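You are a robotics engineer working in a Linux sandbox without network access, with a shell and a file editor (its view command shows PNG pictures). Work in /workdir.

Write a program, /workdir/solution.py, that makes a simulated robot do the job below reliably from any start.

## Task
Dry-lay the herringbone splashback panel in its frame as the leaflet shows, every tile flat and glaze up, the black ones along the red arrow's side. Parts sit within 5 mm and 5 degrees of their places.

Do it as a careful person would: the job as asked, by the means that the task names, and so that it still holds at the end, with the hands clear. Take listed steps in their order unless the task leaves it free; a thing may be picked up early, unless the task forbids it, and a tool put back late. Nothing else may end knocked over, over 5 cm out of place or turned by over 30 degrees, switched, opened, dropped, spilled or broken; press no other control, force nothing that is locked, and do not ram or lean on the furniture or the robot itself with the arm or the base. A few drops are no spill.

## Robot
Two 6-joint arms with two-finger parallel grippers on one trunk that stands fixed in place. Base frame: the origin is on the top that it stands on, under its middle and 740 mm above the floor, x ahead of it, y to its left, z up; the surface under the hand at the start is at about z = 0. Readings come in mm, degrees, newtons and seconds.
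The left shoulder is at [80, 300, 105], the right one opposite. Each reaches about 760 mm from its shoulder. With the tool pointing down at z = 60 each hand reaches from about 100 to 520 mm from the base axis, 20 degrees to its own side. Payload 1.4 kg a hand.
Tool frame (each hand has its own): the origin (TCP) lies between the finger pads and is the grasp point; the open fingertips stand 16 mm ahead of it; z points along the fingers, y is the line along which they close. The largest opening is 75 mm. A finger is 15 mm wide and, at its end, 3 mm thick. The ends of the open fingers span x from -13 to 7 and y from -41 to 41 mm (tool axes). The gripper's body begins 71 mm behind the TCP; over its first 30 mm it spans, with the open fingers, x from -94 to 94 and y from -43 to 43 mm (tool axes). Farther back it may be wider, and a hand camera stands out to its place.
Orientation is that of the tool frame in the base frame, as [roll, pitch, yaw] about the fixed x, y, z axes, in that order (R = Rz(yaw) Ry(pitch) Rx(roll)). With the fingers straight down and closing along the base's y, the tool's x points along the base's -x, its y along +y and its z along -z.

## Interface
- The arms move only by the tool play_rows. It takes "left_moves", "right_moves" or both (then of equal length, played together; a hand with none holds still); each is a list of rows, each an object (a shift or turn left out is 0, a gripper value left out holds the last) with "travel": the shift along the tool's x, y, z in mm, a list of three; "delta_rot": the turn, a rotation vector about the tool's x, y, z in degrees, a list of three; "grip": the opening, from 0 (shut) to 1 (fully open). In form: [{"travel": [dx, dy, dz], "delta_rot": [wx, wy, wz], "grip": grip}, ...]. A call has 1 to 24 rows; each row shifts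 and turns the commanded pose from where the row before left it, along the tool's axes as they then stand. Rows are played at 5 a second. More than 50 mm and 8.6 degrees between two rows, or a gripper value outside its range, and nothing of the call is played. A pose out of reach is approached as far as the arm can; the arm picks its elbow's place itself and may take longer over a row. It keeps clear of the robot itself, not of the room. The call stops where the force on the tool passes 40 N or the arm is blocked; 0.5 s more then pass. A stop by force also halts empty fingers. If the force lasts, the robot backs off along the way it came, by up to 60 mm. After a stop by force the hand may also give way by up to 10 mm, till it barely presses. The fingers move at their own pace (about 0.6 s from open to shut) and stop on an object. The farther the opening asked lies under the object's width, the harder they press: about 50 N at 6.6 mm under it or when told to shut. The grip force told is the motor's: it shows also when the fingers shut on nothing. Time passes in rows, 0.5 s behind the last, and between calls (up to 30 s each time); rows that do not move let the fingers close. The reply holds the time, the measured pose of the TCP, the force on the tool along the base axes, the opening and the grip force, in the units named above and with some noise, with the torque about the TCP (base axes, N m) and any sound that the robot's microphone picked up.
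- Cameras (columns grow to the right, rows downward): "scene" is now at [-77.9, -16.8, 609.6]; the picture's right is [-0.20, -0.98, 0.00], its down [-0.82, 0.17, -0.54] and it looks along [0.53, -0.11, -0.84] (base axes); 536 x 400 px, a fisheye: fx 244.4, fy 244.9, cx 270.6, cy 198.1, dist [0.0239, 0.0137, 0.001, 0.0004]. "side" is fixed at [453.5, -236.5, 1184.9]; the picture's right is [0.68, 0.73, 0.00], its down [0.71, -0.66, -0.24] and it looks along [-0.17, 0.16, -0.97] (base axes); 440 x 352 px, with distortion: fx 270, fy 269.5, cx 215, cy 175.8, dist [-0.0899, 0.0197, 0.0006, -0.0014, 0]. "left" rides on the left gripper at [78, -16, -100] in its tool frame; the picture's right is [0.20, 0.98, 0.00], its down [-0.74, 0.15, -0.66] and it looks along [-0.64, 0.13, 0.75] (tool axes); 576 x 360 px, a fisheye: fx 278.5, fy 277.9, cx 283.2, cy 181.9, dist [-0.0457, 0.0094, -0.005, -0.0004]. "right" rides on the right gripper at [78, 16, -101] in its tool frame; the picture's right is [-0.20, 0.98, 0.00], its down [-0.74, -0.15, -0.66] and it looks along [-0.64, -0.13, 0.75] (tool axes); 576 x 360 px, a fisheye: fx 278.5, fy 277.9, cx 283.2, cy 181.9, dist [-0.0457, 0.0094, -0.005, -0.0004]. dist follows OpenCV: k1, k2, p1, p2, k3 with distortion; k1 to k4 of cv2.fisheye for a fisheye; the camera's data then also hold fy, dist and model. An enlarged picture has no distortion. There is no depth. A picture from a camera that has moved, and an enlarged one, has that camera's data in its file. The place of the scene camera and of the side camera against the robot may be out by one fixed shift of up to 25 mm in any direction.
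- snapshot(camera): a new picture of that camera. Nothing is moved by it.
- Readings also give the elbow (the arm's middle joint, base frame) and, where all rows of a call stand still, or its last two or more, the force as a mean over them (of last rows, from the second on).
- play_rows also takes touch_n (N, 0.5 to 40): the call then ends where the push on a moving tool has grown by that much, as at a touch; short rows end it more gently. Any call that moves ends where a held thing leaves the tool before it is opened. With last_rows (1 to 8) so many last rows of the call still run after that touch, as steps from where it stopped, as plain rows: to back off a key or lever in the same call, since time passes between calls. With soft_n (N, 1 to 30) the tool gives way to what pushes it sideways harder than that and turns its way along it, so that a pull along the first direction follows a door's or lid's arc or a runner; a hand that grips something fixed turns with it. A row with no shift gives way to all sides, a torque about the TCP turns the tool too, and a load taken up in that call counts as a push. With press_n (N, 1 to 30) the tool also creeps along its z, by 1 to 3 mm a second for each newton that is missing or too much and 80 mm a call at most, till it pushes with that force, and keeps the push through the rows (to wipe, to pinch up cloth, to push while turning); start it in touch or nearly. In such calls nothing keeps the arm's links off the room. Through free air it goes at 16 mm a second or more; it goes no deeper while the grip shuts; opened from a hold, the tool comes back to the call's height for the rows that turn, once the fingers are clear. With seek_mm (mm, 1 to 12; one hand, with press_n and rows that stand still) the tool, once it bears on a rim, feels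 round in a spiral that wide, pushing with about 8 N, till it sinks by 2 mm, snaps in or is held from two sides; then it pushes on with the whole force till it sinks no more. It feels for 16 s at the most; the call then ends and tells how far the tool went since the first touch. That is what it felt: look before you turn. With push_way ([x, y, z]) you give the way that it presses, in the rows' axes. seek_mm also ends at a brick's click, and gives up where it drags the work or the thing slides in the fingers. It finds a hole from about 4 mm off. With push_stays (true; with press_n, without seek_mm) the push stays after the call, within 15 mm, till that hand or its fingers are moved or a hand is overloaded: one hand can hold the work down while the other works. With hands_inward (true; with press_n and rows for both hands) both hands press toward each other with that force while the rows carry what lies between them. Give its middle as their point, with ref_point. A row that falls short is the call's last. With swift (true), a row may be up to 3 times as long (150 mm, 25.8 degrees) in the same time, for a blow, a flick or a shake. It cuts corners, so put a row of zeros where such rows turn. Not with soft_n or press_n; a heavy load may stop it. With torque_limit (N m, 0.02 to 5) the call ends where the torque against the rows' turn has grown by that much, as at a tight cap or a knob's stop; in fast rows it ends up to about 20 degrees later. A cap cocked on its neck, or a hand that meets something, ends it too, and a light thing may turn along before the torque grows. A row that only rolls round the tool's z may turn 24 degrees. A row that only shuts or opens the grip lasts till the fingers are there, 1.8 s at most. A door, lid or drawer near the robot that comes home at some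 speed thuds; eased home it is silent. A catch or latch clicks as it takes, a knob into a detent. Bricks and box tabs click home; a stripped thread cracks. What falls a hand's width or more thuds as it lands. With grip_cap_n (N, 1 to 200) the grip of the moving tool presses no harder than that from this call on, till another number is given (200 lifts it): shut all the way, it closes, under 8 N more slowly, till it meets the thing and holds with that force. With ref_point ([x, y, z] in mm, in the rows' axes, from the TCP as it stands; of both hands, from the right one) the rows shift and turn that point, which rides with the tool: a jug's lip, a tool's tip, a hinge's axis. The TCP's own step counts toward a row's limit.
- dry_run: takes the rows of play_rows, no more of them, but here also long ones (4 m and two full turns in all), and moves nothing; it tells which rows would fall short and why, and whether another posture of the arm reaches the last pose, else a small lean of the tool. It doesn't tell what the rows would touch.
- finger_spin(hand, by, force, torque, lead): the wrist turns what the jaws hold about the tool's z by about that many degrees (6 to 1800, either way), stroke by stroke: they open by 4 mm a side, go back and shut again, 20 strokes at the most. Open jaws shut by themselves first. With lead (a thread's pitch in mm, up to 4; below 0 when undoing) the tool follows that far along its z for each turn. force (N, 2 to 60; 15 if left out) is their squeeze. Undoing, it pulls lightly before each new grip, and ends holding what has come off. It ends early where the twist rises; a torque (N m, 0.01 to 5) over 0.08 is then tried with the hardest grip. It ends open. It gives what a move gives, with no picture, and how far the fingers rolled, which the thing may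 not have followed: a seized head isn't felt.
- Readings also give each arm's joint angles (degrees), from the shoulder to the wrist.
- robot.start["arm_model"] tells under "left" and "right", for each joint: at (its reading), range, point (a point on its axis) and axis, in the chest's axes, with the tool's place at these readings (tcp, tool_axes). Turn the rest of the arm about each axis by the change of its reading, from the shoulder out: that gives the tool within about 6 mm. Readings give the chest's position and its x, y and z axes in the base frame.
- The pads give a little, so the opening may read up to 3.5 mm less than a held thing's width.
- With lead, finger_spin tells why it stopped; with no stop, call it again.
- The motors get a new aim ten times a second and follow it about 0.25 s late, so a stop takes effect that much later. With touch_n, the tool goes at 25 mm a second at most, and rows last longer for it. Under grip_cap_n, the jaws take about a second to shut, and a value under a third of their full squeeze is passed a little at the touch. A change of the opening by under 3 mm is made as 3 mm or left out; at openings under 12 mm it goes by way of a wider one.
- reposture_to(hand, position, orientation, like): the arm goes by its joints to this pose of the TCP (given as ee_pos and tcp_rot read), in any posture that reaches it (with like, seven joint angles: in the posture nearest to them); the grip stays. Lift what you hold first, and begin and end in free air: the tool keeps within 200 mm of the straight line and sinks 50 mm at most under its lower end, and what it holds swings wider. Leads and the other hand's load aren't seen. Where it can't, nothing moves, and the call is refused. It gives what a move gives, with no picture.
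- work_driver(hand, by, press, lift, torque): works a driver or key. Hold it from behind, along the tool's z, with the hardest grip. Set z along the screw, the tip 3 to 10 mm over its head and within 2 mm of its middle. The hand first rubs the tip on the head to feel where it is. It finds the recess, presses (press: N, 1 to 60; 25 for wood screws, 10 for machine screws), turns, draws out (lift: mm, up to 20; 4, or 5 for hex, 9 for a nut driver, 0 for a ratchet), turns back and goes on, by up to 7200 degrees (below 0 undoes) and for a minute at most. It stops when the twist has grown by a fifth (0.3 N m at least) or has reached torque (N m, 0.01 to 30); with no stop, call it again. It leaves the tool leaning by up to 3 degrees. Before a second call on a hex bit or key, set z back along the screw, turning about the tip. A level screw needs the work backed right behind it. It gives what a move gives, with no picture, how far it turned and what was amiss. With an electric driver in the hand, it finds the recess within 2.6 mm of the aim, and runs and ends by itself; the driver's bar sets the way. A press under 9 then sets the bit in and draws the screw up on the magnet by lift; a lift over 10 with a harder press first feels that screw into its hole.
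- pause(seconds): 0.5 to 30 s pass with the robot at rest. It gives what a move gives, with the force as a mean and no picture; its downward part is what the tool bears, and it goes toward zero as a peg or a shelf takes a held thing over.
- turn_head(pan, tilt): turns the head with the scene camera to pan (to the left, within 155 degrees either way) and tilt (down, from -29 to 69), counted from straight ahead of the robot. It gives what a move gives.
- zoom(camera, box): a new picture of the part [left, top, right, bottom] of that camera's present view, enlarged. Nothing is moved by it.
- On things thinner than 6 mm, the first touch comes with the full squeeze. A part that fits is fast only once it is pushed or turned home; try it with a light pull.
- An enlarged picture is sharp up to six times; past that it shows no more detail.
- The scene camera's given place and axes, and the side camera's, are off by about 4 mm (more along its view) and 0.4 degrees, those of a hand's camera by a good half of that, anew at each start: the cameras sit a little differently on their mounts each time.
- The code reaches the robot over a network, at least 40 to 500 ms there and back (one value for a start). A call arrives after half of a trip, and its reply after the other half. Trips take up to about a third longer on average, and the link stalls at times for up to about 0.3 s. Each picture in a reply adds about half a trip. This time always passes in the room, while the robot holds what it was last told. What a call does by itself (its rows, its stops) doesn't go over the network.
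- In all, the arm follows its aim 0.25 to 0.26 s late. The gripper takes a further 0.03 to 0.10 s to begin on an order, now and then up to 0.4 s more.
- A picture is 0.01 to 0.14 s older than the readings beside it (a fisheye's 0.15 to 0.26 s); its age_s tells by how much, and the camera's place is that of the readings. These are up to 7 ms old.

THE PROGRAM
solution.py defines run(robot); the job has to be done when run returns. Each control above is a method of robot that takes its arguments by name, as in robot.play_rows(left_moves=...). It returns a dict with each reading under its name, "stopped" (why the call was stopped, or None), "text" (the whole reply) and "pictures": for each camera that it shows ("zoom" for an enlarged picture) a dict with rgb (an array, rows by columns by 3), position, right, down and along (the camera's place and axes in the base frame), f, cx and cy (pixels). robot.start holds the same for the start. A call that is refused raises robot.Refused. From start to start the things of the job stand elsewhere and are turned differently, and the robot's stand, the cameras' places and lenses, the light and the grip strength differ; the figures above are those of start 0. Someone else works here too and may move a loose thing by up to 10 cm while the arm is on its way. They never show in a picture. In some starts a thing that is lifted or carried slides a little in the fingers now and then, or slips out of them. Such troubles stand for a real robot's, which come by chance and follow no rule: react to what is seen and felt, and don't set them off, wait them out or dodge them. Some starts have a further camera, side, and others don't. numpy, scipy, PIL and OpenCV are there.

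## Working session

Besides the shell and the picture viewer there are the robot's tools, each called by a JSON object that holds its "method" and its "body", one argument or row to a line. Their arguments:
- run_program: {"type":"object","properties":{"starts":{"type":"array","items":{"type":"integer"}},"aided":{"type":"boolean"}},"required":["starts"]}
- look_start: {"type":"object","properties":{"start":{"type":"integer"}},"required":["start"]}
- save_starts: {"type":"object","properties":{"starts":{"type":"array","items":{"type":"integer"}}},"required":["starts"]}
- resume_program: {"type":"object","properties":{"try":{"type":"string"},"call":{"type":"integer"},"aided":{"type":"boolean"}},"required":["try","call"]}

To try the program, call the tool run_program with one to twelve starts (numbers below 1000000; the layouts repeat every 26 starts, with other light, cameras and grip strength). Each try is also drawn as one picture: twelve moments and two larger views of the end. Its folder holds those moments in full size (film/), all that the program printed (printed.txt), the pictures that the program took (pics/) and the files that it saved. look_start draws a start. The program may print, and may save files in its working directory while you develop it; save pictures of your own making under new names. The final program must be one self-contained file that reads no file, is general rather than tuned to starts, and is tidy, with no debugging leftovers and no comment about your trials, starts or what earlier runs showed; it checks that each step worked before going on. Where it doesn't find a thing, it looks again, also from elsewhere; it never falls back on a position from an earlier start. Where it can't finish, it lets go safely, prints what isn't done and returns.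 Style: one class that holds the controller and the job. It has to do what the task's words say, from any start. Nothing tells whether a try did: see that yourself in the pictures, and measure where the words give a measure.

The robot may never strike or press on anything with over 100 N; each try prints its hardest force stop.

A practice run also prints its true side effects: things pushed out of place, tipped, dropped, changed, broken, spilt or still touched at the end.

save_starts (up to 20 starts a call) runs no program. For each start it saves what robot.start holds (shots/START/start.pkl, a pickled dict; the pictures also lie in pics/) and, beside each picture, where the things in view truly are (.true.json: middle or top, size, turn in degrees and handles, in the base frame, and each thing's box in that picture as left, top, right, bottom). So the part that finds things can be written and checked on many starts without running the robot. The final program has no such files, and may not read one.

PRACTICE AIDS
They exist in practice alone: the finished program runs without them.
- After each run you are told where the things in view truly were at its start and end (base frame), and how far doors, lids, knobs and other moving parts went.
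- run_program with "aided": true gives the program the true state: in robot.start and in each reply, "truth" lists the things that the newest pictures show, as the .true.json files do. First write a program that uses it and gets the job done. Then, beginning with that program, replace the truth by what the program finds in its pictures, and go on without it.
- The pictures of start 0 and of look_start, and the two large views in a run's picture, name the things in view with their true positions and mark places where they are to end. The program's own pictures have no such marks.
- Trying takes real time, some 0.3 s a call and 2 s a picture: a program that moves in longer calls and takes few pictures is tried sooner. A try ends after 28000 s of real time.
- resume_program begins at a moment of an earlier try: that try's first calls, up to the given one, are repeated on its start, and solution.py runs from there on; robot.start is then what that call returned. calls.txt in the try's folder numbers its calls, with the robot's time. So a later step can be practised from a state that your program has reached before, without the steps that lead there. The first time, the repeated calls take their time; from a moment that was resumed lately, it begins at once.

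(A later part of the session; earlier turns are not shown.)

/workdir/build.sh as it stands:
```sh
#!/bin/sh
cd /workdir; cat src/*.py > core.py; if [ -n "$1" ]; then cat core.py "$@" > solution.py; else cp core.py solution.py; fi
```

```bash
cd /workdir && cat src/f*.py
```

```text
    # ---------------------------------------------------------------- handling a tile

    def approach(self, arm, tile, tool_in_tile, opening):
        """Brings the hand above a tile and makes sure that the tile is where the map has it; shut fingers may hide it."""
        mapped, count = tile.pose, len(self.tiles)
        self.take_turn(arm)
        self.travel(arm, self.raised(arm, tile.pose @ tool_in_tile, HOVER), opening)
        result = self.look(arm, tile, explore=150 if tile.slot is None else 0)
        there = result.focus > 0.5 or result.focus_support > 0.7 if opening else result.focus_support > 0.35 or result.focus_hidden
        if not among(tile, self.tiles) or not there and self.misplacement(tile, mapped) < 5:
            self.forget(tile)
            if len(self.tiles) < count:
                arm.lost = tile
        if not among(tile, self.tiles) or self.misplacement(tile, mapped) > 20:
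            raise RuntimeError(f'the {tile.kind} tile is not where it was')
        if self.misplacement(tile, mapped) > 5:
            self.move_to(arm, self.raised(arm, tile.pose @ tool_in_tile, 22))
            self.look(arm, tile)

    def pick(self, arm, tile, pose, lean):
        """Grips a tile, seen as lying at this one of its alike poses, and lifts it."""
        width = TILE[tile.kind][1]
        tile.pose, grip = pose, self.grip(tile.kind, lean)
        self.approach(arm, tile, grip, width + 12)
        rooms = self.finger_room(tile, tile.pose)
        if not min(rooms) or not self.within_reach(arm, tile.pose @ grip, -2, width + 12):
            raise RuntimeError(f'the {tile.kind} tile cannot be gripped as planned')
        left, right = ((room - 5) / 2 for room in rooms)
        grip = shift(0, (left - right) / 2) @ grip
        above = shift(0, 0, GRIP_DEPTH[tile.kind] + 7)
        self.move_to(arm, shift(0, 0, 3) @ above @ tile.pose @ grip, 12, width + left + right)
        if min(rooms) < 12:
            self.look(arm, tile)
        self.settle(arm, above @ tile.pose @ grip, np.clip(min(left, right) - 1, 0.8, 2.5), 3)
        self.settle(arm, shift(0, 0, 0.6) @ tile.pose @ grip, 2.5, 1.6, lead=5)
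        for _ in range(3):
            seen = self.look(arm, tile).focus > 0.5
            before = arm.reading
            arrived = self.settle(arm, tile.pose @ grip, 2.5, 1.1, lead=6)
            if size_of(change_between(before, arm.reading)) < 3.5:
                break
        if not seen and self.reluctance(tile.pose, None) < 150:
            arm.doubt = arm.doubt + ARM_DOUBT / 4
            raise RuntimeError(f'the {tile.kind} tile is not seen between the fingers')
        if not arrived and change_between(self.true_pose(arm), tile.pose @ grip)[2] < -1.8:
            if tile.spread is PERCHED:
                self.lose(arm, tile)
            raise RuntimeError(f'the fingers did not get down beside the {tile.kind} tile')
        self.set_opening(arm, 0)
        if abs(arm.width - width + 0.5) > 4:
            self.set_opening(arm, width + left + right)
            self.lose(arm, tile)
            raise RuntimeError(f'the fingers did not close on the {tile.kind} tile')
        cv2.fillConvexPoly(self.bench.bare.view(np.uint8), np.int32(self.cells(self.footprint(tile, margin=10))[::-1]).T, 1)
        arm.held, arm.hold, tile.spread = tile, inverse(self.true_pose(arm)) @ tile.pose, HELD
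        arm.hold[1, 3] = 0
        arm.grasp = arm.hold
        self.move_by(arm, [0, 0, 16, 0, 0, 0], 6)
        if self.look(arm, tile).focus < 0.35:
            print(f'The {tile.kind} tile in the fingers is hard to see.')
        self.rise(arm)

    def release(self, arm, by):
        """Opens the fingers by so much, and lifts the hand clear."""
        self.relax(arm)
        self.set_opening(arm, TILE[self.let_go(arm).kind][1] + by)
        self.move_by(arm, [0, 0, 26, 0, 0, 0], 6.5)

    def put_down(self, arm, spot):
        """Sets the held tile on the bare bench."""
        tile = arm.held
        self.travel(arm, self.raised(arm, spot @ inverse(arm.hold), HOVER))
        self.look(arm, tile, explore=150)
        if any(gap(self.footprint(tile, spot), outline) < 6 for outline, _ in self.obstacles(tile)):
            raise RuntimeError('the spot for the tile is taken')
        self.move_to(arm, shift(0, 0, 8) @ spot @ inverse(arm.hold), 10)
        self.settle(arm, shift(0, 0, -1) @ spot @ inverse(arm.hold), 4, 1.5, lead=6, tries=3)
        self.release(arm, 14)
        tile.pose, tile.spread = flat(*tile.pose[:2, 3], yaw_of(tile.pose)), LOOSE
        if self.look(arm, tile).focus < 0.4:
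            self.lose(arm, tile)
        self.rise(arm)

    def drag(self, arm, tile, tool_in_tile, way, pressing):
        """Sets the shut fingers on a tile or behind it, and draws them along a way (in the tile's axes) as far as they go."""
        self.approach(arm, tile, tool_in_tile, 0)
        start, length = tile.pose @ tool_in_tile, np.linalg.norm(way)
        direction = tile.pose[:3, :3] @ way / length * [1, 1, 0]
        # The farther out, the softer the arm, and the farther its command has to lead.
        lead = 4 + math.dist(start[:2, 3], arm.base[:2]) ** 2 / 11000
        above = shift(0, 0, 4 if pressing else TILE[tile.kind][2] + 3)
        self.move_to(arm, shift(0, 0, 5) @ above @ start, 12)
        self.settle(arm, above @ start, 2, 2, lead)
        if pressing:
            self.move_by(arm, [0, 0, change_between(self.true_pose(arm), start)[2] - lead, 0, 0, 0], 4)
        else:
            self.settle(arm, start, 3, 2, lead / 2, 3)
        first, first_command, sent = self.true_pose(arm), arm.command, 0.0
        while sent < length + 2 * lead + 8:
            gone = change_between(first, self.true_pose(arm))[:3]
            if gone @ direction > length + 9 * (not pressing):
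                break
            astray = (gone - direction * (gone @ direction)) * [1, 1, not pressing] * ramp(length, 8, 14)
            step = max(2.0 + length / 20, min(15.0, length + 4 - sent))
            sent += step
            if not self.move_by(arm, np.r_[direction * step - np.clip(0.5 * astray, -4, 4), 0, 0, 0], 4):
                break
        gone = change_between(first, self.true_pose(arm))[:3]
        self.move_by(arm, np.r_[-0.85 * (change_between(first_command, arm.command)[:3] - gone)[:2], 0, 0, 0, 0], 6)
        self.move_by(arm, [0, 0, 32 + change_between(arm.command, arm.reading)[2], 0, 0, 0], 9)
        tile.pose = self.pushed(tile, transform(tool_in_tile, TIP_AHEAD * UP), way * np.clip(gone @ direction / length, 0, 2))

    # ---------------------------------------------------------------- laying a tile in the frame

    def plan_entry(self, tile, aim, clear=4.5):
        """How a tile gets to its aim: it comes down a little aside, clear of its neighbours, and then slides up to them.

        Gives the aim, centred if it lies between two tiles; the shift aside; the least room there; whether that is over a batten.
        """
        def room(outlines, axis):
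            own = self.footprint(tile, aim)
            low, high = -99.0, 99.0
            for outline in outlines:
                if min(own[:, 1 - axis].max() - outline[:, 1 - axis].min(), outline[:, 1 - axis].max() - own[:, 1 - axis].min()) > 7:
                    if outline[:, axis].mean() > own[:, axis].mean():
                        high = min(high, outline[:, axis].min() - own[:, axis].max())
                    else:
                        low = max(low, outline[:, axis].max() - own[:, axis].min())
            return low, high

        to_frame = inverse(self.frame.pose)
        tiles = [transform(to_frame, self.footprint(other)) for other in self.tiles if other.slot is not None and other is not tile]
        battens = [transform(to_frame, outline) for outline in self.battens()]
        aside, least, over_batten = np.zeros(2), 4.5, np.zeros(2, bool)
        for axis in (0, 1):
            low, high = room(tiles + battens, axis)
            if high - low < 9:
                low, high = room(tiles, axis)
                over_batten[axis] = high - low >= 9
            if high - low < 9:
                aim = shift(*np.eye(2)[axis] * (low + high) / 2) @ aim
                least = min(least, (high - low) / 2)
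            else:
                aside[axis] = np.clip(0, low + min(clear, (high - low) / 2), high - min(clear, (high - low) / 2))
        return Record(aim=aim, aside=aside, least=least, over_batten=over_batten)

    def guide(self, arm, goal, sideways, up, lead=8.0):
        """Brings the held tile to a pose in the frame's axes by eye."""
        for _ in range(3):
            self.settle(arm, self.frame.pose @ goal @ inverse(arm.hold), sideways, up, lead)
            before = self.true_pose(arm) @ arm.hold
            self.look(arm, arm.held)
            if size_of(change_between(before, arm.held.pose)) < 1.5 * sideways:
                break
        self.settle(arm, self.frame.pose @ goal @ inverse(arm.hold), sideways, up, lead, tries=4)

    def lay(self, arm, slot, pose):
        """Lays the held tile in its place, which is this one of the place's alike poses."""
        tile, aim = arm.held, inverse(self.frame.pose) @ pose

        def tool_for(goal, height):
            return self.frame.pose @ shift(0, 0, height) @ goal @ inverse(arm.hold)

        self.travel(arm, self.raised(arm, tool_for(shift(*self.plan_entry(tile, aim).aside) @ aim, 0), HOVER - BOARD))
        for attempt in range(4):
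            if not self.look(arm, tile).trusted:
                raise RuntimeError('the frame is not where it was')
            if not self.within_reach(arm, tool_for(aim, 6), -2, arm.width):
                raise RuntimeError('the tile has turned in the fingers')
            entry = self.plan_entry(tile, aim, 4.5 + 2 * attempt)
            start, inward = shift(*entry.aside) @ entry.aim, -np.sign(entry.aside) * (np.abs(entry.aside) > 1)
            # From over a batten the tile pushes its row home; carried that high, it has to stay clear of the other battens.
            pushing = entry.over_batten.any()
            goal = shift(*inward * np.where(entry.over_batten, 1.3 + attempt, 0.3 - 1.3 * pushing - 0.8 * attempt)) @ entry.aim
            release = self.release_height(tile, tile.kind, self.frame.pose @ entry.aim, inverse(arm.hold))
            slide = max(release + 1.2, BATTEN_TOP - BOARD + 2.2 if pushing else 2.5 - 0.5 * attempt)
            self.move_to(arm, tool_for(start, TILE['black'][2] + 5), 10)
            if entry.least < 4:
                self.guide(arm, shift(0, 0, 16) @ start, 1.0, 2)
                self.settle(arm, tool_for(start, 13.5), 0.8, 1.3)
            elif attempt:
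                self.guide(arm, shift(0, 0, 19) @ start, 1.5, 2)
            else:
                self.settle(arm, tool_for(start, 19), 2, 2.5)
            self.settle(arm, tool_for(start, slide), 2.2, 1.3, lead=6, tries=4)
            self.guide(arm, shift(0, 0, slide) @ goal, 1.3, 1.6, lead=11 if pushing else 7)
            self.settle(arm, tool_for(goal, release - 0.5), 1.8, 1.2, lead=(11 if pushing else 6) + attempt, tries=4)
            tile.pose = self.true_pose(arm) @ arm.hold
            miss = change_between(inverse(self.frame.pose) @ tile.pose, entry.aim)[:2]
            down = self.sticks_up(tile) - release < 3.3 + attempt / 2 * (tile.kind != 'black')
            if down and (np.where(inward, miss * inward, np.abs(miss)) < 2 + pushing + attempt).all():
                break
            self.relax(arm)
            self.move_by(arm, [0, 0, 24, 0, 0, 0], 6)
        else:
            arm.lost = self.stray(slot.kind, pose)
            raise RuntimeError(f'the {tile.kind} tile does not go into its place')
        self.release(arm, 9)
        tile.pose = flat(*tile.pose[:2, 3], yaw_of(tile.pose), BOARD)
        tile.slot, slot.tile, slot.nudges = slot, tile, 0
        self.inspect(arm, tile)

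    def inspect(self, arm, tile):
        """Looks at a tile that was let go, from two places if need be, and notes how it lies."""
        expected, in_row = tile.pose, tile.kind == 'black' and tile.slot is not None
        tile.spread = LEVEL if tile.kind == 'black' else ASKEW
        result = self.look(arm, tile)
        if in_row or result.focus < 0.6 or self.sticks_up(tile) > (0.8 if tile.kind == 'blue' else 2):
            if in_row:
                tile.pose = expected
            elif result.focus < 0.4 and tile.slot is not None:
                tile.pose = self.frame.pose @ tile.slot.aim
            elif result.focus > 0.4 and tile.spread is ASKEW:
                tile.spread = 2 * result.focus_doubt
            self.rise(arm)
            self.travel(arm, self.second_viewpoint(arm, tile, in_row))
            again = self.look(arm, tile)
            if max(result.focus, again.focus) < 0.4 and not (in_row and again.focus_hidden):
                self.lose(arm, tile)
            if in_row:
                tile.pose = self.drawn_back(tile.pose, expected, 0.5)
        # A tile that does not lie flat rests on another tile or, less high, on a batten.
        highest = max(transform(inverse(self.frame.pose), self.footprint(tile)), key=lambda corner: corner[2])
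        if self.sticks_up(tile) < (3.2 if (np.abs(highest[:2]) > OPENING - 4).any() else 6):
            eye, top = (self.true_pose(arm) @ arm.lens)[:3, 3], transform(tile.pose, 12 * UP)
            middle = eye + (top - eye) * (self.floor_under(tile) + 12 - eye[2]) / (top[2] - eye[2])
            tile.pose, tile.spread = flat(*middle[:2], yaw_of(tile.pose), middle[2] - 12), LOOSE if tile.slot is None else LAID
        else:
            tile.spread = PERCHED
        self.rise(arm)

    def second_viewpoint(self, arm, tile, from_inside):
        """Another pose to see a tile from, if asked with the camera over the frame's inside rather than over the black row."""
        here = self.true_pose(arm)
        tools = [tool for tool in self.viewpoints(arm, tile.pose[:3, 3], HOVER + 24) if math.dist(tool[:2, 3], here[:2, 3]) > 40]
        inside = [tool for tool in tools if from_inside and (tile.pose - tool @ arm.lens)[:3, 3] @ self.frame.pose[:3, 0] > 50]
        return (inside + tools + [here])[0]

    def floor_under(self, tile):
        return BOARD * (np.abs(transform(inverse(self.frame.pose), tile.pose[:3, 3])[:2]) < OPENING).all()

    def sticks_up(self, tile):
        """How far the highest corner of a tile is off the bench or the frame's board."""
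        return self.footprint(tile)[:, 2].max() - self.floor_under(tile)

    def nudge(self, tile, goal):
        """Draws a laid tile to this pose with the shut fingers."""
        way = (inverse(tile.pose) @ goal)[:3, 3] * [1, 1, 0]
        plan = self.plan_touch(tile, TILE[tile.kind][2] * UP, way)
        if plan is None:
            raise RuntimeError(f'the {tile.kind} tile cannot be reached')
        self.drag(plan[1], tile, plan[2], way, True)
        tile.pose = flat(*tile.pose[:2, 3], yaw_of(tile.pose), BOARD)
        self.inspect(plan[1], tile)

    def correct(self, slot):
        """Draws a tile that lies off its place there, and one that rests on an edge toward its low side."""
        tile = slot.tile
        goal = self.frame.pose @ slot.place
        slot.nudges += 1
        if (self.misplacement(tile, goal) > 16 or slot.nudges > (2 if tile.spread is PERCHED else 4)) and self.ways_to_take(tile):
            slot.tile, tile.slot, tile.spread = None, None, PERCHED if tile.spread is PERCHED else LOOSE
            return
        if tilt_of(tile.pose) > 1:
            downhill = tile.pose[:2, 2] / np.linalg.norm(tile.pose[:2, 2])
            goal = shift(*downhill * max(1.0, 1 + 2 * slot.nudges - change_between(tile.pose, goal)[:2] @ downhill)) @ goal
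        self.nudge(tile, make_pose(tile.pose[:3, :3], [*goal[:2, 3], tile.pose[2, 3]]))

    # ---------------------------------------------------------------- the job

    def make_room(self, slot):
        """Draws a neighbour aside if a place between two laid tiles has become too narrow; tells whether it did."""
        wanted = Record(kind=slot.kind, pose=self.frame.pose @ slot.aim)
        near = [tile for tile in self.tiles if tile.slot is not None and gap(self.footprint(tile), self.footprint(wanted)) < 3
                and abs((inverse(wanted.pose) @ tile.pose)[0, 3]) < 40]
        if not near or self.plan_entry(wanted, slot.aim).least > 0.7 or slot.widened >= 2:
            return False
        slot.widened += 1
        tile = min(near, key=lambda tile: gap(self.footprint(tile), self.footprint(wanted)) - (tile.slot.place[1, 3] < slot.place[1, 3]))
        away = self.frame.pose[:2, 1] * np.sign(tile.slot.place[1, 3] - slot.place[1, 3])
        self.nudge(tile, shift(*2.5 * away) @ tile.pose)
        return True

    def find_lost(self, arm):
        """Looks for a tile round the place where it was lost."""
        tile, arm.lost = arm.lost, None
        known = self.loose_tiles(tile.kind)
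        for station in self.viewpoints(arm, tile.pose[:3, 3], 110)[:5]:
            result = self.look_from(arm, station)
            if any(math.dist(found.pose[:2, 3], tile.pose[:2, 3]) < 150 and not among(found, known) for found in self.loose_tiles(tile.kind)):
                return
            if not result.doubtful and (pose := self.fallen_in(result.view, tile)) is not None:
                tile.pose = pose
                self.tiles.append(tile)
                self.inspect(arm, tile)
                return

    def recover(self):
        """Lifts both hands, sets down what they still hold, and looks for what they have lost."""
        for arm in self.arms:
            self.rise(arm)
            if arm.held is not None:
                tile = arm.held
                spots = [pose for spot in self.free_spots(tile) for pose in self.alike_poses(tile.kind, spot)
                         if math.dist(spot[:2, 3], arm.base[:2]) < 620]
                spots.sort(key=lambda spot: size_of(change_between(tile.pose, spot)) + 4 * self.reluctance(spot, None))
                spot = next((spot for spot in spots if self.strain(arm, spot @ inverse(arm.hold), 0, FULL_OPENING) < 20),
                            self.resting(tile, self.true_pose(arm) @ arm.hold))
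                self.setbacks.append((spot, arm.name))
                self.put_down(arm, spot)
                self.setbacks.pop()
            if arm.lost is not None:
                self.find_lost(arm)

    def is_done(self, slot):
        """Whether the place's tile lies flat and well within the tolerance."""
        if slot.tile is None or slot.tile.spread is not LAID:
            return False
        pose = inverse(self.frame.pose) @ slot.tile.pose
        return math.dist(pose[:2, 3], (slot.place + slot.aim)[:2, 3] / 2) < 3.5 and abs(wrapped(yaw_of(pose), 90)) < 3.5

    def work_on(self, slot):
        """Does the next thing that this place needs."""
        self.recover()
        for _ in PARK_SWINGS:
            if slot.tile is None and not self.loose_tiles(slot.kind):
                self.survey()
        if slot.tile is None:
            self.search(slot.kind)
        for tile in self.loose_tiles(slot.kind):
            if slot.tile is None and slot.nudges < 3 and self.misplacement(tile, self.frame.pose @ slot.place) < 8:
                tile.slot, slot.tile, tile.spread = slot, tile, LAID if tile.spread is LOOSE else tile.spread
                return
        if slot.tile is not None:
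            self.correct(slot)
        elif not self.make_room(slot):
            self.fetch(slot)

    def fetch(self, slot):
        """Lays a tile in this place, or brings one a step nearer to that."""
        plan = self.plan(slot)
        if plan is None:
            for tile in self.loose_tiles(slot.kind):
                self.forget(tile)
            raise RuntimeError(f'no {slot.kind} tile is within reach')
        # A step counts as a setback until it has worked; a drag that has worked leaves its setback behind.
        arm = self.arms[plan.key[0]]
        self.setbacks.append((plan.tile.pose, plan.key))
        if plan.action == 'drag':
            self.drag(arm, plan.tile, plan.tool, plan.way, plan.pressing)
            self.lose(arm, plan.tile)
            return
        self.pick(arm, plan.tile, plan.start, plan.key[1])
        self.setbacks[-1] = plan.goal, plan.key
        if plan.action == 'relay':
            self.put_down(arm, plan.goal)
        else:
            self.lay(arm, slot, plan.goal)
        self.setbacks.pop()

    @staticmethod
    def attempt(label, step):
        try:
            step()
        except Exception as trouble:
            print(f'{label}: {trouble}')
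            return False
        return True

    def lay_panel(self):
        """Works through the places in the leaflet's order; tells whether each got its tile."""
        for slot in self.slots:
            while not self.is_done(slot) and slot.steps < STEPS_PER_PLACE:
                slot.steps += 1
                self.attempt(slot.name, lambda: self.work_on(slot))
            if slot.tile is None:
                return False
        return True

    def check_panel(self):
        """Looks the whole panel over with the hands, and more closely at each tile whose outline is not clearly where it should be."""
        unchecked = [slot.tile for slot in self.slots]
        while unchecked:
            tile = unchecked.pop()
            arm, station = self.stations(tile.pose[:3, 3], 90)[0]
            clear = self.look_from(arm, station).clear
            unchecked = [other for other in unchecked if not among(other, clear)]
            if not among(tile, clear):
                self.inspect(arm, tile)

    def stand_back(self):
        self.recover()
        for arm in self.arms:
            self.park(arm)

    def set_down_here(self, arm):
        """Lowers what the hand holds onto whatever lies under it, and lets go."""
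        self.settle(arm, self.resting(arm.held, self.true_pose(arm) @ arm.hold) @ inverse(arm.hold), 5, 2, lead=6)
        self.release(arm, 14)

    def run(self):
        self.take_readings(self.robot.turn_head(pan=0, tilt=69))
        self.scene_pose = self.camera_pose(self.robot.snapshot(camera='scene')['pictures']['scene'])
        self.finish()

    def finish(self):
        for _ in range(3):
            if not self.lay_panel() or self.attempt('last look', self.check_panel) and all(map(self.is_done, self.slots)):
                break
        for _ in range(3):
            if self.attempt('standing back', self.stand_back):
                break
            for arm in self.arms:
                if arm.held is not None:
                    self.attempt('letting go', lambda: self.set_down_here(arm))
        undone = [slot.name for slot in self.slots if not self.is_done(slot)]
        print('Not done: ' + ', '.join(undone) if undone else 'The panel is laid.')


def run(robot):
    Tiler(robot).run()
```

```bash
cd /workdir && cp -r src src_ctx10 && ./build.sh && (python -m pyflakes solution.py 2>&1 | head); python - <<'E'
import re,ast,collections
s=open('solution.py').read()
t=ast.parse(s)
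names=collections.Counter(re.findall(r'[A-Za-z_][A-Za-z_0-9]*',s))
print('once:',[n for n,c in names.items() if c==1 and (n.isupper() or '_' in n)])
# attributes stored / keyword fields never loaded
stored=set();loaded=set()
for n in ast.walk(t):
    if isinstance(n,ast.Attribute):
        (stored if isinstance(n.ctx,ast.Store) else loaded).add(n.attr)
    if isinstance(n,ast.Call) and getattr(n.func,'id','')=='Record':
        for k in n.keywords:
            if k.arg: stored.add(k.arg)
print('unloaded',stored-loaded)
defs=[n.name for n in ast.walk(t) if isinstance(n,ast.FunctionDef)]
print('unused defs',[d for d in defs if names[d]==1])
# unused locals
for f in ast.walk(t):
    if isinstance(f,ast.FunctionDef):
        st={n.id for n in ast.walk(f) if isinstance(n,ast.Name) and isinstance(n.ctx,ast.Store)}|{a.arg for a in f.args.args}
        ld={n.id for n in ast.walk(f) if isinstance(n,ast.Name) and isinstance(n.ctx,ast.Load)}
        u=st-ld-{'_','self'}
        if u: print(f.name,u)
print(max(map(len,s.splitlines())), sum(len(l)>140 for l in s.splitlines()))
E
cat dev.py; ls -d run*/ tries/* 2>/dev/null | tail -5; ls
```

```text
python3.13: No module named pyflakes
once: ['from_matrix', 'as_rotvec', '__init__', 'arm_model', 'from_euler', '_tcp_rot', 'as_matrix', '_ee_pos', '_width', 'delta_rot', 'play_rows', '_moves', 'full_like', 'MORPH_GRADIENT', 'BORDER_CONSTANT', 'BORDER_REPLICATE', 'CC_STAT_AREA', 'MORPH_CLOSE', 'RETR_EXTERNAL', 'CHAIN_APPROX_SIMPLE', 'ones_like', 'unravel_index', 's_', 'turn_head']
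unloaded {'signal', 'edges', 'miss'}
unused defs ['__init__']
163 10


# ======================================================================= development wrapper
import pickle, traceback, time, os, collections
np.set_printoptions(precision=1, suppress=True, linewidth=200)
LOG = open('log.txt', 'w')
FITS = open('fits.pkl', 'wb')
MOVES = open('moves.txt', 'w')
RESUME = None


class Proxy:
    def __init__(self, robot):
        self.r, self.n, self.time, self.truth, self.last = robot, 0, 0, [], None
        self.start, self.Refused = robot.start, robot.Refused

    def __getattr__(self, name):
        def call(**kw):
            self.n += 1
            reply = getattr(self.r, name)(**kw)
            self.time = reply.get('time', self.time)
            if reply.get('truth'):
                self.truth = reply['truth']
            if name == 'play_rows':
                self.last = reply
                a = 'left' if 'left_moves' in kw else 'right'
                rows = kw[a + '_moves']
                print(self.n, a[0], len(rows), np.sum([r['travel'] for r in rows], 0), np.sum([r['delta_rot'] for r in rows], 0), 'pos', reply[a + '_ee_pos'], reply[a + '_tcp_rot'],
                      'q', reply[a + '_joint angles'], 'F', reply[a + '_force'], 'w', reply[a + '_width'], file=MOVES, flush=True)
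                odd = [k for k in reply if 'reach' in k or 'sound' in k or 'heard' in k]
                if reply['stopped'] or odd:
                    log('   !!', self.n, reply['stopped'], [(k[:24], str(reply[k])[:90]) for k in odd])
            return reply
        return call


def log(*a):
    print(*a, file=LOG, flush=True)


def overlay(view, res, k=1):
    im = np.ascontiguousarray(np.clip(view.rgb[:, :, ::-1], 0, 255).astype('u1'))
    e = res.edges
    for u, f, a, m, n, sc in zip(e.pixels, e.found, e.agrees, e.miss, e.normal, e.scale):
        p = u + m * sc * n
        cv2.circle(im, tuple(int(x) for x in np.clip(p, -999, 9999) * 16), 17, (0, 255, 0) if a else (0, 0, 255) if f else (255, 0, 255), -1, cv2.LINE_AA, 4)
    return im


def P(pose):
    r = np.degrees(Rotation.from_matrix(pose[:3, :3] @ turn('z', -yaw_of(pose))[:3, :3]).as_rotvec())
    return f'({pose[0,3]:.1f},{pose[1,3]:.1f},{pose[2,3]:.1f}|{yaw_of(pose):.1f}' + (f' t{tilt_of(pose):.1f})' if 0.3 < tilt_of(pose) < 90 else ')')


def C(c):
    return f'[{c[0]:.1f} {c[1]:.1f} {c[2]:.1f}|{np.degrees(c[3]):.1f} {np.degrees(c[4]):.1f} {np.degrees(c[5]):.1f}]'


class Dev(Tiler):
    depth = 0

    troubles = []

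    def attempt(self, label, step):
        try:
            step()
        except Exception as trouble:
            self.troubles.append(str(trouble)[:46])
            log('TROUBLE', self.robot.n, label, trouble)
            if not isinstance(trouble, RuntimeError):
                log('CRASH', traceback.format_exc())
            return False
        return True

    def true_of(self, tile):
        best = None
        for t in self.robot.truth:
            if tile.kind in t['name']:
                d = math.dist(t['centre'][:2], tile.pose[:2, 3])
                if d < 45 and (best is None or d < best[0]):
                    best = d, t
        if best is None:
            return ''
        t = best[1]
        c = transform(tile.pose, [0, 0, TILE[tile.kind][2] / 2])
        return f" est-true {c - np.array(t['centre'])} {wrapped(yaw_of(tile.pose) - t['yaw'], 90):.1f}"

    def look(self, arm, focus=None, *a, **k):
        before = None if focus is None else (self.true_pose(arm) @ arm.hold if focus is arm.held else focus.pose)
        before_doubt = arm.doubt
        r = super().look(arm, focus, *a, **k)
        n = self.robot.n
        cv2.imwrite(f'L{n:04d}.jpg', overlay(r.view, r), [1, 85])
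        s = f'{"  " * self.depth}look {n} {arm.name[0]} tr={int(r.trusted)}{"W" if r.doubt is not before_doubt else ""} d{C(r.change)} sd{np.sqrt(np.diag(r.covariance))[:3]} n={r.edges.agrees.sum()}/{len(r.edges.agrees)}'
        if focus is not None:
            s += f' foc={r.focus:.2f} {P(focus.pose)} moved{C(change_between(before, focus.pose))}' + self.true_of(focus)
            if focus.slot is not None:
                s += ' off' + C(change_between(self.frame.pose @ focus.slot.place, min(self.alike_poses(focus.kind, focus.pose), key=lambda p: abs(wrapped(yaw_of(p) - yaw_of(self.frame.pose @ focus.slot.place))))))
        log(s)
        return r

    def fit(self, view, pivot, covariance, things, *a, **k):
        light = Record(**{key: v for key, v in vars(view).items() if key not in ('rgb', 'covered')}, covered=np.packbits(view.covered))
        r = super().fit(view, pivot, covariance, things, *a, **k)
        if hasattr(view, 'tool') and len(things) > 1:
            pickle.dump((self.robot.n, light, covariance, [Record(kind=t.kind, pose=t.pose, spread=t.spread, held=any(t is arm.held for arm in self.arms)) for t in things], a, r.camera, r.poses, self.robot.truth), FITS)
            FITS.flush()
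        return r

    def lock(self, arm, view, things):
        self.things = things
        return super().lock(arm, view, things)

    def settle(self, arm, goal, *a, **k):
        n = self.robot.n
        ok = super().settle(arm, goal, *a, **k)
        log(f'{"  " * self.depth}settle {n}+{self.robot.n - n} ok={int(ok)} miss{C(change_between(self.true_pose(arm), goal))} lead{change_between(arm.reading, arm.command)[:3]}')
        return ok

    def route(self, arm, start, goal, opening, *a):
        poses = super().route(arm, start, goal, opening, *a)
        ROUTES.append((self.robot.n, arm.index, arm.error, start, goal, opening, poses))
        return poses

    def set_opening(self, arm, opening):
        super().set_opening(arm, opening)
        log(f'{"  " * self.depth}opening {opening:.1f} -> {arm.width}', P(self.true_pose(arm) @ arm.hold) if arm.held is not None else '')

    def work_on(self, slot):
        robot, self.robot = self.robot, None
        pickle.dump((dict(vars(self), park_swings=None), robot.start), open(f'S{robot.n:04d}.pkl', 'wb')) if SAVE else None
        self.robot = robot
        log(f'=== {self.robot.n} t={self.robot.time:.0f} {slot.name}')
        return super().work_on(slot)

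    def check_panel(self):
        robot, self.robot = self.robot, None
        pickle.dump((dict(vars(self), park_swings=None), robot.start), open(f'S{robot.n:04d}.pkl', 'wb'))
        self.robot = robot
        log(f'=== {self.robot.n} t={self.robot.time:.0f} CHECK')
        super().check_panel()
        log('offs', *[f'{np.linalg.norm((inverse(self.frame.pose @ s.place) @ s.tile.pose)[:2, 3]):.1f}' for s in self.slots if s.tile])

    def look_from(self, arm, tool):
        r = super().look_from(arm, tool)
        log('  ' * self.depth + 'sup', *[f'{t.kind[:3]}{min(a, 1.5 * b):.2f}' for t, a, b in zip(self.things, r.support, r.pinned)])
        return r


def traced(name, describe=None):
    def method(self, *a, **k):
        def d(x):
            if isinstance(x, np.ndarray):
                return P(x) if x.shape == (4, 4) else str(x)
            return getattr(x, 'name', None) or (x.kind + P(x.pose) if hasattr(x, 'kind') else str(x)[:9])
        log('  ' * self.depth + f'{name} {self.robot.n}', *map(d, a))
        self.depth += 1
        try:
            r = getattr(Tiler, name)(self, *a, **k)
        finally:
            self.depth -= 1
        if describe:
            log('  ' * self.depth + '->', describe(self, r))
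        return r
    setattr(Dev, name, method)


for name in ('pick', 'put_down', 'drag', 'lay', 'calibrate', 'correct', 'nudge'):
    if hasattr(Tiler, name):
        traced(name)
traced('inspect', lambda s, r: sum(map(s.is_done, s.slots)))
traced('find_lost', lambda s, r: ' '.join(t.kind[:3] + P(t.pose) for t in s.tiles[-2:]))
traced('fallen_in', lambda s, r: None if r is None else P(r))
for name in ('survey', 'search'):
    traced(name, lambda s, r: f'frame {P(s.frame.pose)} {len(s.tiles)} ' + ' '.join(t.kind[:3] + P(t.pose) for t in s.tiles if t.slot is None))
SAVE = True
ROUTES = []


def job(t):
    t.finish()


def run(robot):
    proxy = Proxy(robot)
    t0 = time.time()
    try:
        if RESUME:
            state, proxy.start = pickle.load(open('/workdir/runs/' + RESUME, 'rb'))
            proxy.n = int(RESUME[-8:-4])
            t = Dev.__new__(Dev)
            vars(t).update(state)
            t.robot = proxy
            for arm in t.arms:
                vars(arm).setdefault('lost', None)
                vars(arm).setdefault('backdrop', 0.0)
                if arm.lost is not None: arm.lost.spread = LOOSE
            vars(t).setdefault('fallen', [])
            t.park_swings = itertools.cycle((105, 35, 68))
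            for slot in t.slots:
                slot.steps = 0
            for tile in t.tiles:
                tile.spread = next((s for s in (LOOSE, LAID, HELD, ASKEW, PERCHED) if s.shape == tile.spread.shape and np.allclose(s, tile.spread)), tile.spread)
            job(t)
        else:
            t = Dev(proxy)
            t.run()
    except Exception:
        traceback.print_exc()
        log(traceback.format_exc())
    print('calls', proxy.n, 'time', proxy.time, 'real', round(time.time() - t0), 'done', sum(map(t.is_done, t.slots)), dict(collections.Counter(t.troubles).most_common(4)))
    pickle.dump(ROUTES, open('routes.pkl', 'wb'))
    log('END', [(x['name'], x['centre'], x['yaw']) for x in proxy.truth])
    log('frame', t.frame and P(t.frame.pose))
runs/
ba.py
body.pkl
build.sh
core.py
core_new.py
core_old.py
dbg.py
dev.py
dev_survey.py
dryR.pkl
e1.py
e2.py
e3.py
e4.py
e5.py
e6.py
e7.py
e8.py
ed.py
fits.pkl
kin.py
lg.sh
log.txt
m1.py
m2.py
meas.py
montage.py
moves.txt
off.py
pics
reach.py
refit.py
replay.py
runs
shots
simplan.py
solution.py
src
src_ctx10
src_ctx3
src_ctx8
src_ctx9
start0
t1.py
t10.py
t11.py
t12.py
t13.py
t14.py
t15.py
t16.py
t17.py
t18.py
t19.py
t2.pkl
t2.py
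t20.py
t21.py
t22.py
t23.py
t24.py
t25.py
t26.py
t27.py
t28.py
t29.py
t3.py
t30.py
t31.py
t32.py
t33.py
t34.py
t35.py
t36.py
t37.py
t38.pkl
t38.py
t39.py
t4.py
t40.py
t41.py
t42.pkl
t42.py
t43.py
t44.py
t45.py
t46.py
t47.py
t48.py
t49.py
t5.py
t50.py
t51.py
t6.py
t7.py
t8.py
t9.py
tile.py
util.py
v1.py
vis.py
x1.py
x2.py
x3.py
x4.py
x5.py
```

```bash
cd /workdir && ls runs | tail -14; for d in runs/*036*/* runs/036*; do [ -f $d/printed.txt ] && echo $d && tail -3 $d/printed.txt | cut -c1-400; done 2>/dev/null | head -70; cat lg.sh
```

```text
035_start66
035_start69
036_start55
036_start58
036_start60
036_start62
036_start67
036_start68
036_start70
036_start72
036_start74
036_start75
036_start77
036_start79
runs/036_start55
The panel is laid.
calls 827 time 1177.2 real 1151 done 17 {'the tile slipped out of the fingers': 2}
runs/036_start58
The blue tile in the fingers is hard to see.
The panel is laid.
calls 783 time 978.5 real 961 done 17 {'the fingers did not get down beside the green ': 1, 'the green tile cannot be gripped as planned': 1, 'the blue tile is not where it was': 1}
runs/036_start60
The panel is laid.
calls 796 time 1041.5 real 1032 done 17 {'the tile slipped out of the fingers': 3}
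runs/036_start62
The panel is laid.
calls 952 time 1029.9 real 1052 done 17 {'the tile slipped out of the fingers': 3, 'the left arm did not get where it was sent': 1, 'the black tile does not go into its place': 1}
runs/036_start67
The panel is laid.
calls 808 time 974.7 real 1023 done 17 {'the blue tile is not where it was': 1, 'the green tile cannot be gripped as planned': 1}
runs/036_start68
The panel is laid.
calls 835 time 1273.1 real 1170 done 17 {'the white tile is not where it was': 1}
runs/036_start70
The panel is laid.
calls 722 time 827.0 real 872 done 17 {}
runs/036_start72
The panel is laid.
calls 802 time 993.1 real 1000 done 17 {'the blue tile cannot be gripped as planned': 1}
runs/036_start74
The panel is laid.
calls 814 time 989.5 real 1012 done 17 {}
runs/036_start75
The panel is laid.
calls 702 time 853.1 real 869 done 17 {}
runs/036_start77
The panel is laid.
calls 776 time 901.0 real 983 done 17 {'the tile slipped out of the fingers': 5}
runs/036_start79
The blue tile in the fingers is hard to see.
The panel is laid.
calls 870 time 1264.3 real 1227 done 17 {}
#!/bin/sh
# lg.sh run from_call to_call [width]
awk -v a=$2 -v b=$3 '{for(i=1;i<=3;i++) if($i ~ /^[0-9]+(\+[0-9]+)?$/ && $1!="->" && $1!="opening"){n=$i+0;break}} n>=a&&n<=b' runs/$1/log.txt | cut -c1-${4:-210}
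```

```bash
cd /workdir && grep -n "TROUBLE\|!!" runs/036_start62/log.txt | cut -c1-200; n=$(grep -n "did not get where" runs/036_start62/log.txt | head -1 | cut -d: -f1); sed -n "$((n-14)),$((n+6))p" runs/036_start62/log.txt | cut -c1-200; echo; n=$(grep -n "does not go into" runs/036_start62/log.txt | head -1 | cut -d: -f1); sed -n "$((n-22)),$((n+12))p" runs/036_start62/log.txt | cut -c1-200
```

```text
38:   !! 60 None [('left hand out of reach, ', 'row 6 (row 6: joint 4 at its end (1 is at the shoulder); short by 13.0 mm and 3.0 degrees)')]
39:   !! 61 None [('left hand out of reach, ', 'row 1 (row 1: joint 4 at its end (1 is at the shoulder); short by 12.0 mm and 3.0 degrees)')]
40:   !! 62 None [('left hand out of reach, ', 'row 1 (row 1: joint 4 at its end (1 is at the shoulder); short by 9.0 mm and 2.0 degrees)')]
41:TROUBLE 62 black tile (column 3, row 1) the left arm did not get where it was sent
54:   !! 78 stopped in row 5 (right hand): the held thing left the tool; the commanded pose is now the measured one []
55:TROUBLE 78 black tile (column 3, row 1) the tile slipped out of the fingers
114:TROUBLE 204 black tile (column 3, row 1) the black tile does not go into its place
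305:   !! 460 stopped in row 7 (right hand): the held thing left the tool; the commanded pose is now the measured one []
306:TROUBLE 460 green tile (column 4, row 2) the tile slipped out of the fingers
329:   !! 477 stopped in row 15 (right hand): the held thing left the tool; the commanded pose is now the measured one []
330:TROUBLE 477 green tile (column 4, row 2) the tile slipped out of the fingers
469:   !! 641 None [('right hand out of reach,', 'row 1 (row 1: joint 4 at its end (1 is at the shoulder); short by 6.0 mm and 1.0 degrees)')]
  inspect 45 right black(412.1,-133.5,9.4|90.0)
    look 46 r tr=1 d[0.3 -0.6 0.1|-0.3 0.2 -0.1] sd[0.3 0.7 0.8] n=193/201 foc=1.00 (412.5,-133.7,9.4|89.7) moved[0.4 -0.2 -0.0|-0.0 0.0 -0.4] est-true [-11.5  12.3   0.4] -0.3 off[0.1 -0.4 -0.0|-0.0 
    look 50 r tr=1 d[1.2 0.9 -0.8|0.1 -0.1 0.1] sd[0.4 0.3 0.2] n=238/238 foc=1.00 (412.7,-133.9,9.4|90.0) moved[0.6 -0.4 -0.0|-0.0 0.0 -0.1] est-true [-11.3  12.1   0.4] -0.0 off[0.3 -0.5 -0.0|-0.0 0
  -> 1
=== 50 t=60 black tile (column 3, row 1)
search 50 black
-> frame (308.0,-237.1,-0.0|-0.2) 14 blu(570.8,166.7,0.0|52.3) whi(537.1,-505.4,0.0|29.2) gre(365.8,66.2,0.0|1.9) gre(86.4,-107.1,0.0|1.1) gre(350.1,-13.1,-0.0|1.9) gre(177.1,72.7,0.0|2.0) blu(493.0,-
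pick 50 left black(485.7,63.4,0.0|57.6) (485.7,63.4,0.0|-122.4) -10
  calibrate 51 left
    look 57 l tr=1W d[-16.3 2.4 -2.3|-1.9 -1.0 -0.1] sd[0.4 0.4 0.6] n=341/343
    look 59 l tr=1 d[-0.5 -0.5 0.6|-0.1 -0.2 -0.1] sd[1.2 0.7 0.4] n=267/304
   !! 60 None [('left hand out of reach, ', 'row 6 (row 6: joint 4 at its end (1 is at the shoulder); short by 13.0 mm and 3.0 degrees)')]
   !! 61 None [('left hand out of reach, ', 'row 1 (row 1: joint 4 at its end (1 is at the shoulder); short by 12.0 mm and 3.0 degrees)')]
   !! 62 None [('left hand out of reach, ', 'row 1 (row 1: joint 4 at its end (1 is at the shoulder); short by 9.0 mm and 2.0 degrees)')]
TROUBLE 62 black tile (column 3, row 1) the left arm did not get where it was sent
=== 62 t=81 black tile (column 3, row 1)
search 62 black
-> frame (308.0,-237.1,-0.0|-0.2) 14 blu(570.8,166.7,0.0|52.3) whi(537.1,-505.4,0.0|29.2) gre(366.0,69.9,-0.0|1.2) gre(87.3,-107.0,-0.0|1.3) gre(350.1,-11.1,-0.0|2.3) gre(178.0,74.3,0.0|1.7) blu(493.0
pick 62 right black(485.7,63.4,0.0|-122.4) (485.7,63.4,0.0|57.6) 30
  look 67 r tr=1 d[-0.1 -2.0 -0.0|-0.6 0.0 0.2] sd[1.7 1.7 1. ] n=176/179 foc=0.95 (485.3,65.1,-0.0|58.3) moved[-0.4 1.7 -0.0|-0.0 0.0 0.7] est-true [-11.7  14.1  -0. ] 0.3
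  settle 68+1 ok=1 miss[-0.6 -0.1 -0.7|-0.0 0.0 -0.1] lead[ 0.5  2.5 -1.9]

  settle 136+6 ok=0 miss[-0.4 0.3 -6.3|0.1 0.5 0.2] lead[ 1.3  2.8 -6.8]
  look 143 r tr=1 d[0.1 -0.1 0.4|-0.1 -0.0 -0.2] sd[0.3 1.3 0.5] n=112/116 foc=0.83 (412.4,-238.3,18.0|89.5 t0.5) moved[0.1 -0.1 0.4|-0.1 -0.0 -0.2] est-true [-12.7  -0.3  -2. ] -0.5
  settle 143+4 ok=0 miss[-0.7 0.2 -6.0|-0.2 -0.1 -0.0] lead[-1.   3.5 -7. ]
  settle 147+4 ok=0 miss[-0.1 -0.0 -6.6|0.2 -0.1 -0.2] lead[-1.4  3.4 -7. ]
  look 154 r tr=1 d[0.5 -0.3 -0.2|0.0 -0.1 0.0] sd[0.2 1.  0.4] n=159/166 foc=0.00 (407.4,-237.0,30.5|90.7 t1.5) moved[0.4 -0.3 -0.2|0.0 -0.1 -0.1] est-true [-12.4  -0.9  -2.5] -0.3
  settle 155+1 ok=1 miss[0.7 0.6 0.5|-0.1 -0.3 0.2] lead[2.9 0.1 3.7]
  look 157 r tr=1 d[-0.6 0.9 0.5|0.2 -0.1 0.3] sd[0.3 1.  0.4] n=141/149 foc=0.00 (402.7,-244.8,28.3|89.9 t0.3) moved[-0.5 1.0 0.5|0.2 -0.1 0.3] est-true [-12.3  -1.8  -2.7] -0.1
  settle 157+0 ok=1 miss[1.3 -0.3 0.1|-0.3 -0.2 -0.1] lead[2.9 0.1 3.7]
  settle 157+4 ok=0 miss[-1.6 0.0 -4.0|-0.0 0.4 0.1] lead[-2.4 -0.9 -5.9]
  settle 161+6 ok=0 miss[-1.0 -0.2 -3.9|-0.0 0.3 0.0] lead[-0.7  3.5 -7. ]
  look 168 r tr=1 d[0.2 -0.2 0.5|-0.0 -0.1 -0.4] sd[0.3 1.4 0.5] n=94/100 foc=0.00 (412.5,-238.7,15.3|89.1 t0.4) moved[0.5 -0.3 0.5|0.0 -0.1 -0.7] est-true [-12.6   0.3  -2.7] -0.9
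  settle 168+4 ok=0 miss[-0.3 0.1 -4.5|-0.0 0.2 -0.4] lead[-3.3  3.7 -7.1]
  settle 172+4 ok=0 miss[0.0 -0.0 -6.4|-0.0 -0.1 -0.1] lead[-3.5  3.6 -8. ]
  look 179 r tr=1 d[0.6 -0.5 -0.4|-0.1 -0.1 -0.0] sd[0.2 1.  0.4] n=157/165 foc=0.00 (405.0,-238.0,29.3|90.5 t2.3) moved[0.4 -0.5 -0.5|-0.2 -0.1 0.4] est-true [-12.7  -1.   -2.7] 0.5
  settle 180+1 ok=1 miss[0.9 -0.3 0.9|-0.1 -0.1 0.0] lead[ 2.6 -0.4  4.5]
  look 182 r tr=1 d[-1.0 0.8 0.3|0.2 0.1 0.4] sd[0.3 1.  0.4] n=149/159 foc=0.00 (400.1,-245.9,27.8|90.2 t0.4) moved[-0.9 0.9 0.3|0.2 0.1 0.4] est-true [-12.9  -2.   -2.2] 0.2
  settle 182+1 ok=1 miss[0.9 0.0 0.1|-0.2 0.0 0.1] lead[ 3.4 -0.4  4.6]
  settle 183+4 ok=0 miss[-1.5 -0.6 -4.0|0.1 0.4 -0.3] lead[-3.2 -0.  -5.8]
  settle 187+6 ok=0 miss[4.6 6.1 -3.6|0.1 0.1 0.1] lead[ 7.  7. -7.]
  look 194 r tr=1 d[0.2 -0.2 0.6|-0.0 -0.1 -0.3] sd[0.3 1.4 0.7] n=102/111 foc=0.00 (405.8,-245.8,14.8|89.4) moved[0.3 -0.2 0.6|-0.0 -0.1 -0.3] est-true [-13.2   0.2  -2.2] 0.4
  settle 194+4 ok=0 miss[-1.6 2.0 -4.4|-0.4 0.3 -0.2] lead[ 2.1  7.  -6.9]
  settle 198+4 ok=0 miss[-1.1 -0.8 -6.6|0.2 0.2 0.2] lead[-2.5  7.7 -9.6]
TROUBLE 204 black tile (column 3, row 1) the black tile does not go into its place
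=== 204 t=216 black tile (column 3, row 1)
put_down 206 right (492.0,-160.0,0.0|60.0)
  look 208 r tr=1 d[0.6 -1.5 1.0|0.1 -0.2 0.0] sd[0.2 0.9 0.5] n=216/235 foc=0.00 (482.4,-165.9,39.8|59.6 t0.3) moved[0.3 -1.2 0.9|0.1 -0.2 -0.4] est-true [-20.5   0.1  -2.2] -0.4
  settle 209+3 ok=0 miss[0.9 0.6 -6.5|0.4 0.0 0.1] lead[ 3.8  3.5 -6.2]
  opening 35.0 -> 35.5 
  look 216 r tr=1 d[0.7 -0.1 0.3|-0.4 -0.1 -0.2] sd[0.2 0.9 0.5] n=198/221 foc=0.00 (491.3,-161.7,0.0|59.9) moved[0.0 0.0 0.0|0.0 0.0 0.0] est-true [-20.7  -1.7   0. ] -0.1
find_lost 218 right
  look 220 r tr=1 d[0.0 -0.0 -1.0|0.2 -0.1 0.3] sd[0.3 0.9 0.6] n=240/242
  sup fra0.98 gre1.00 blu1.00 bla1.00
-> whi(116.3,-734.1,0.0|123.6) bla(500.4,-147.9,-0.0|60.3)
search 220 black
-> frame (308.0,-237.1,-0.0|-0.2) 14 blu(570.6,167.2,0.0|51.6) whi(537.1,-505.4,0.0|29.2) gre(365.3,69.6,0.0|1.3) gre(87.3,-107.0,-0.0|1.3) gre(349.6,-12.8,0.0|2.2) gre(176.2,72.7,-0.0|2.0) blu(492.7,
```

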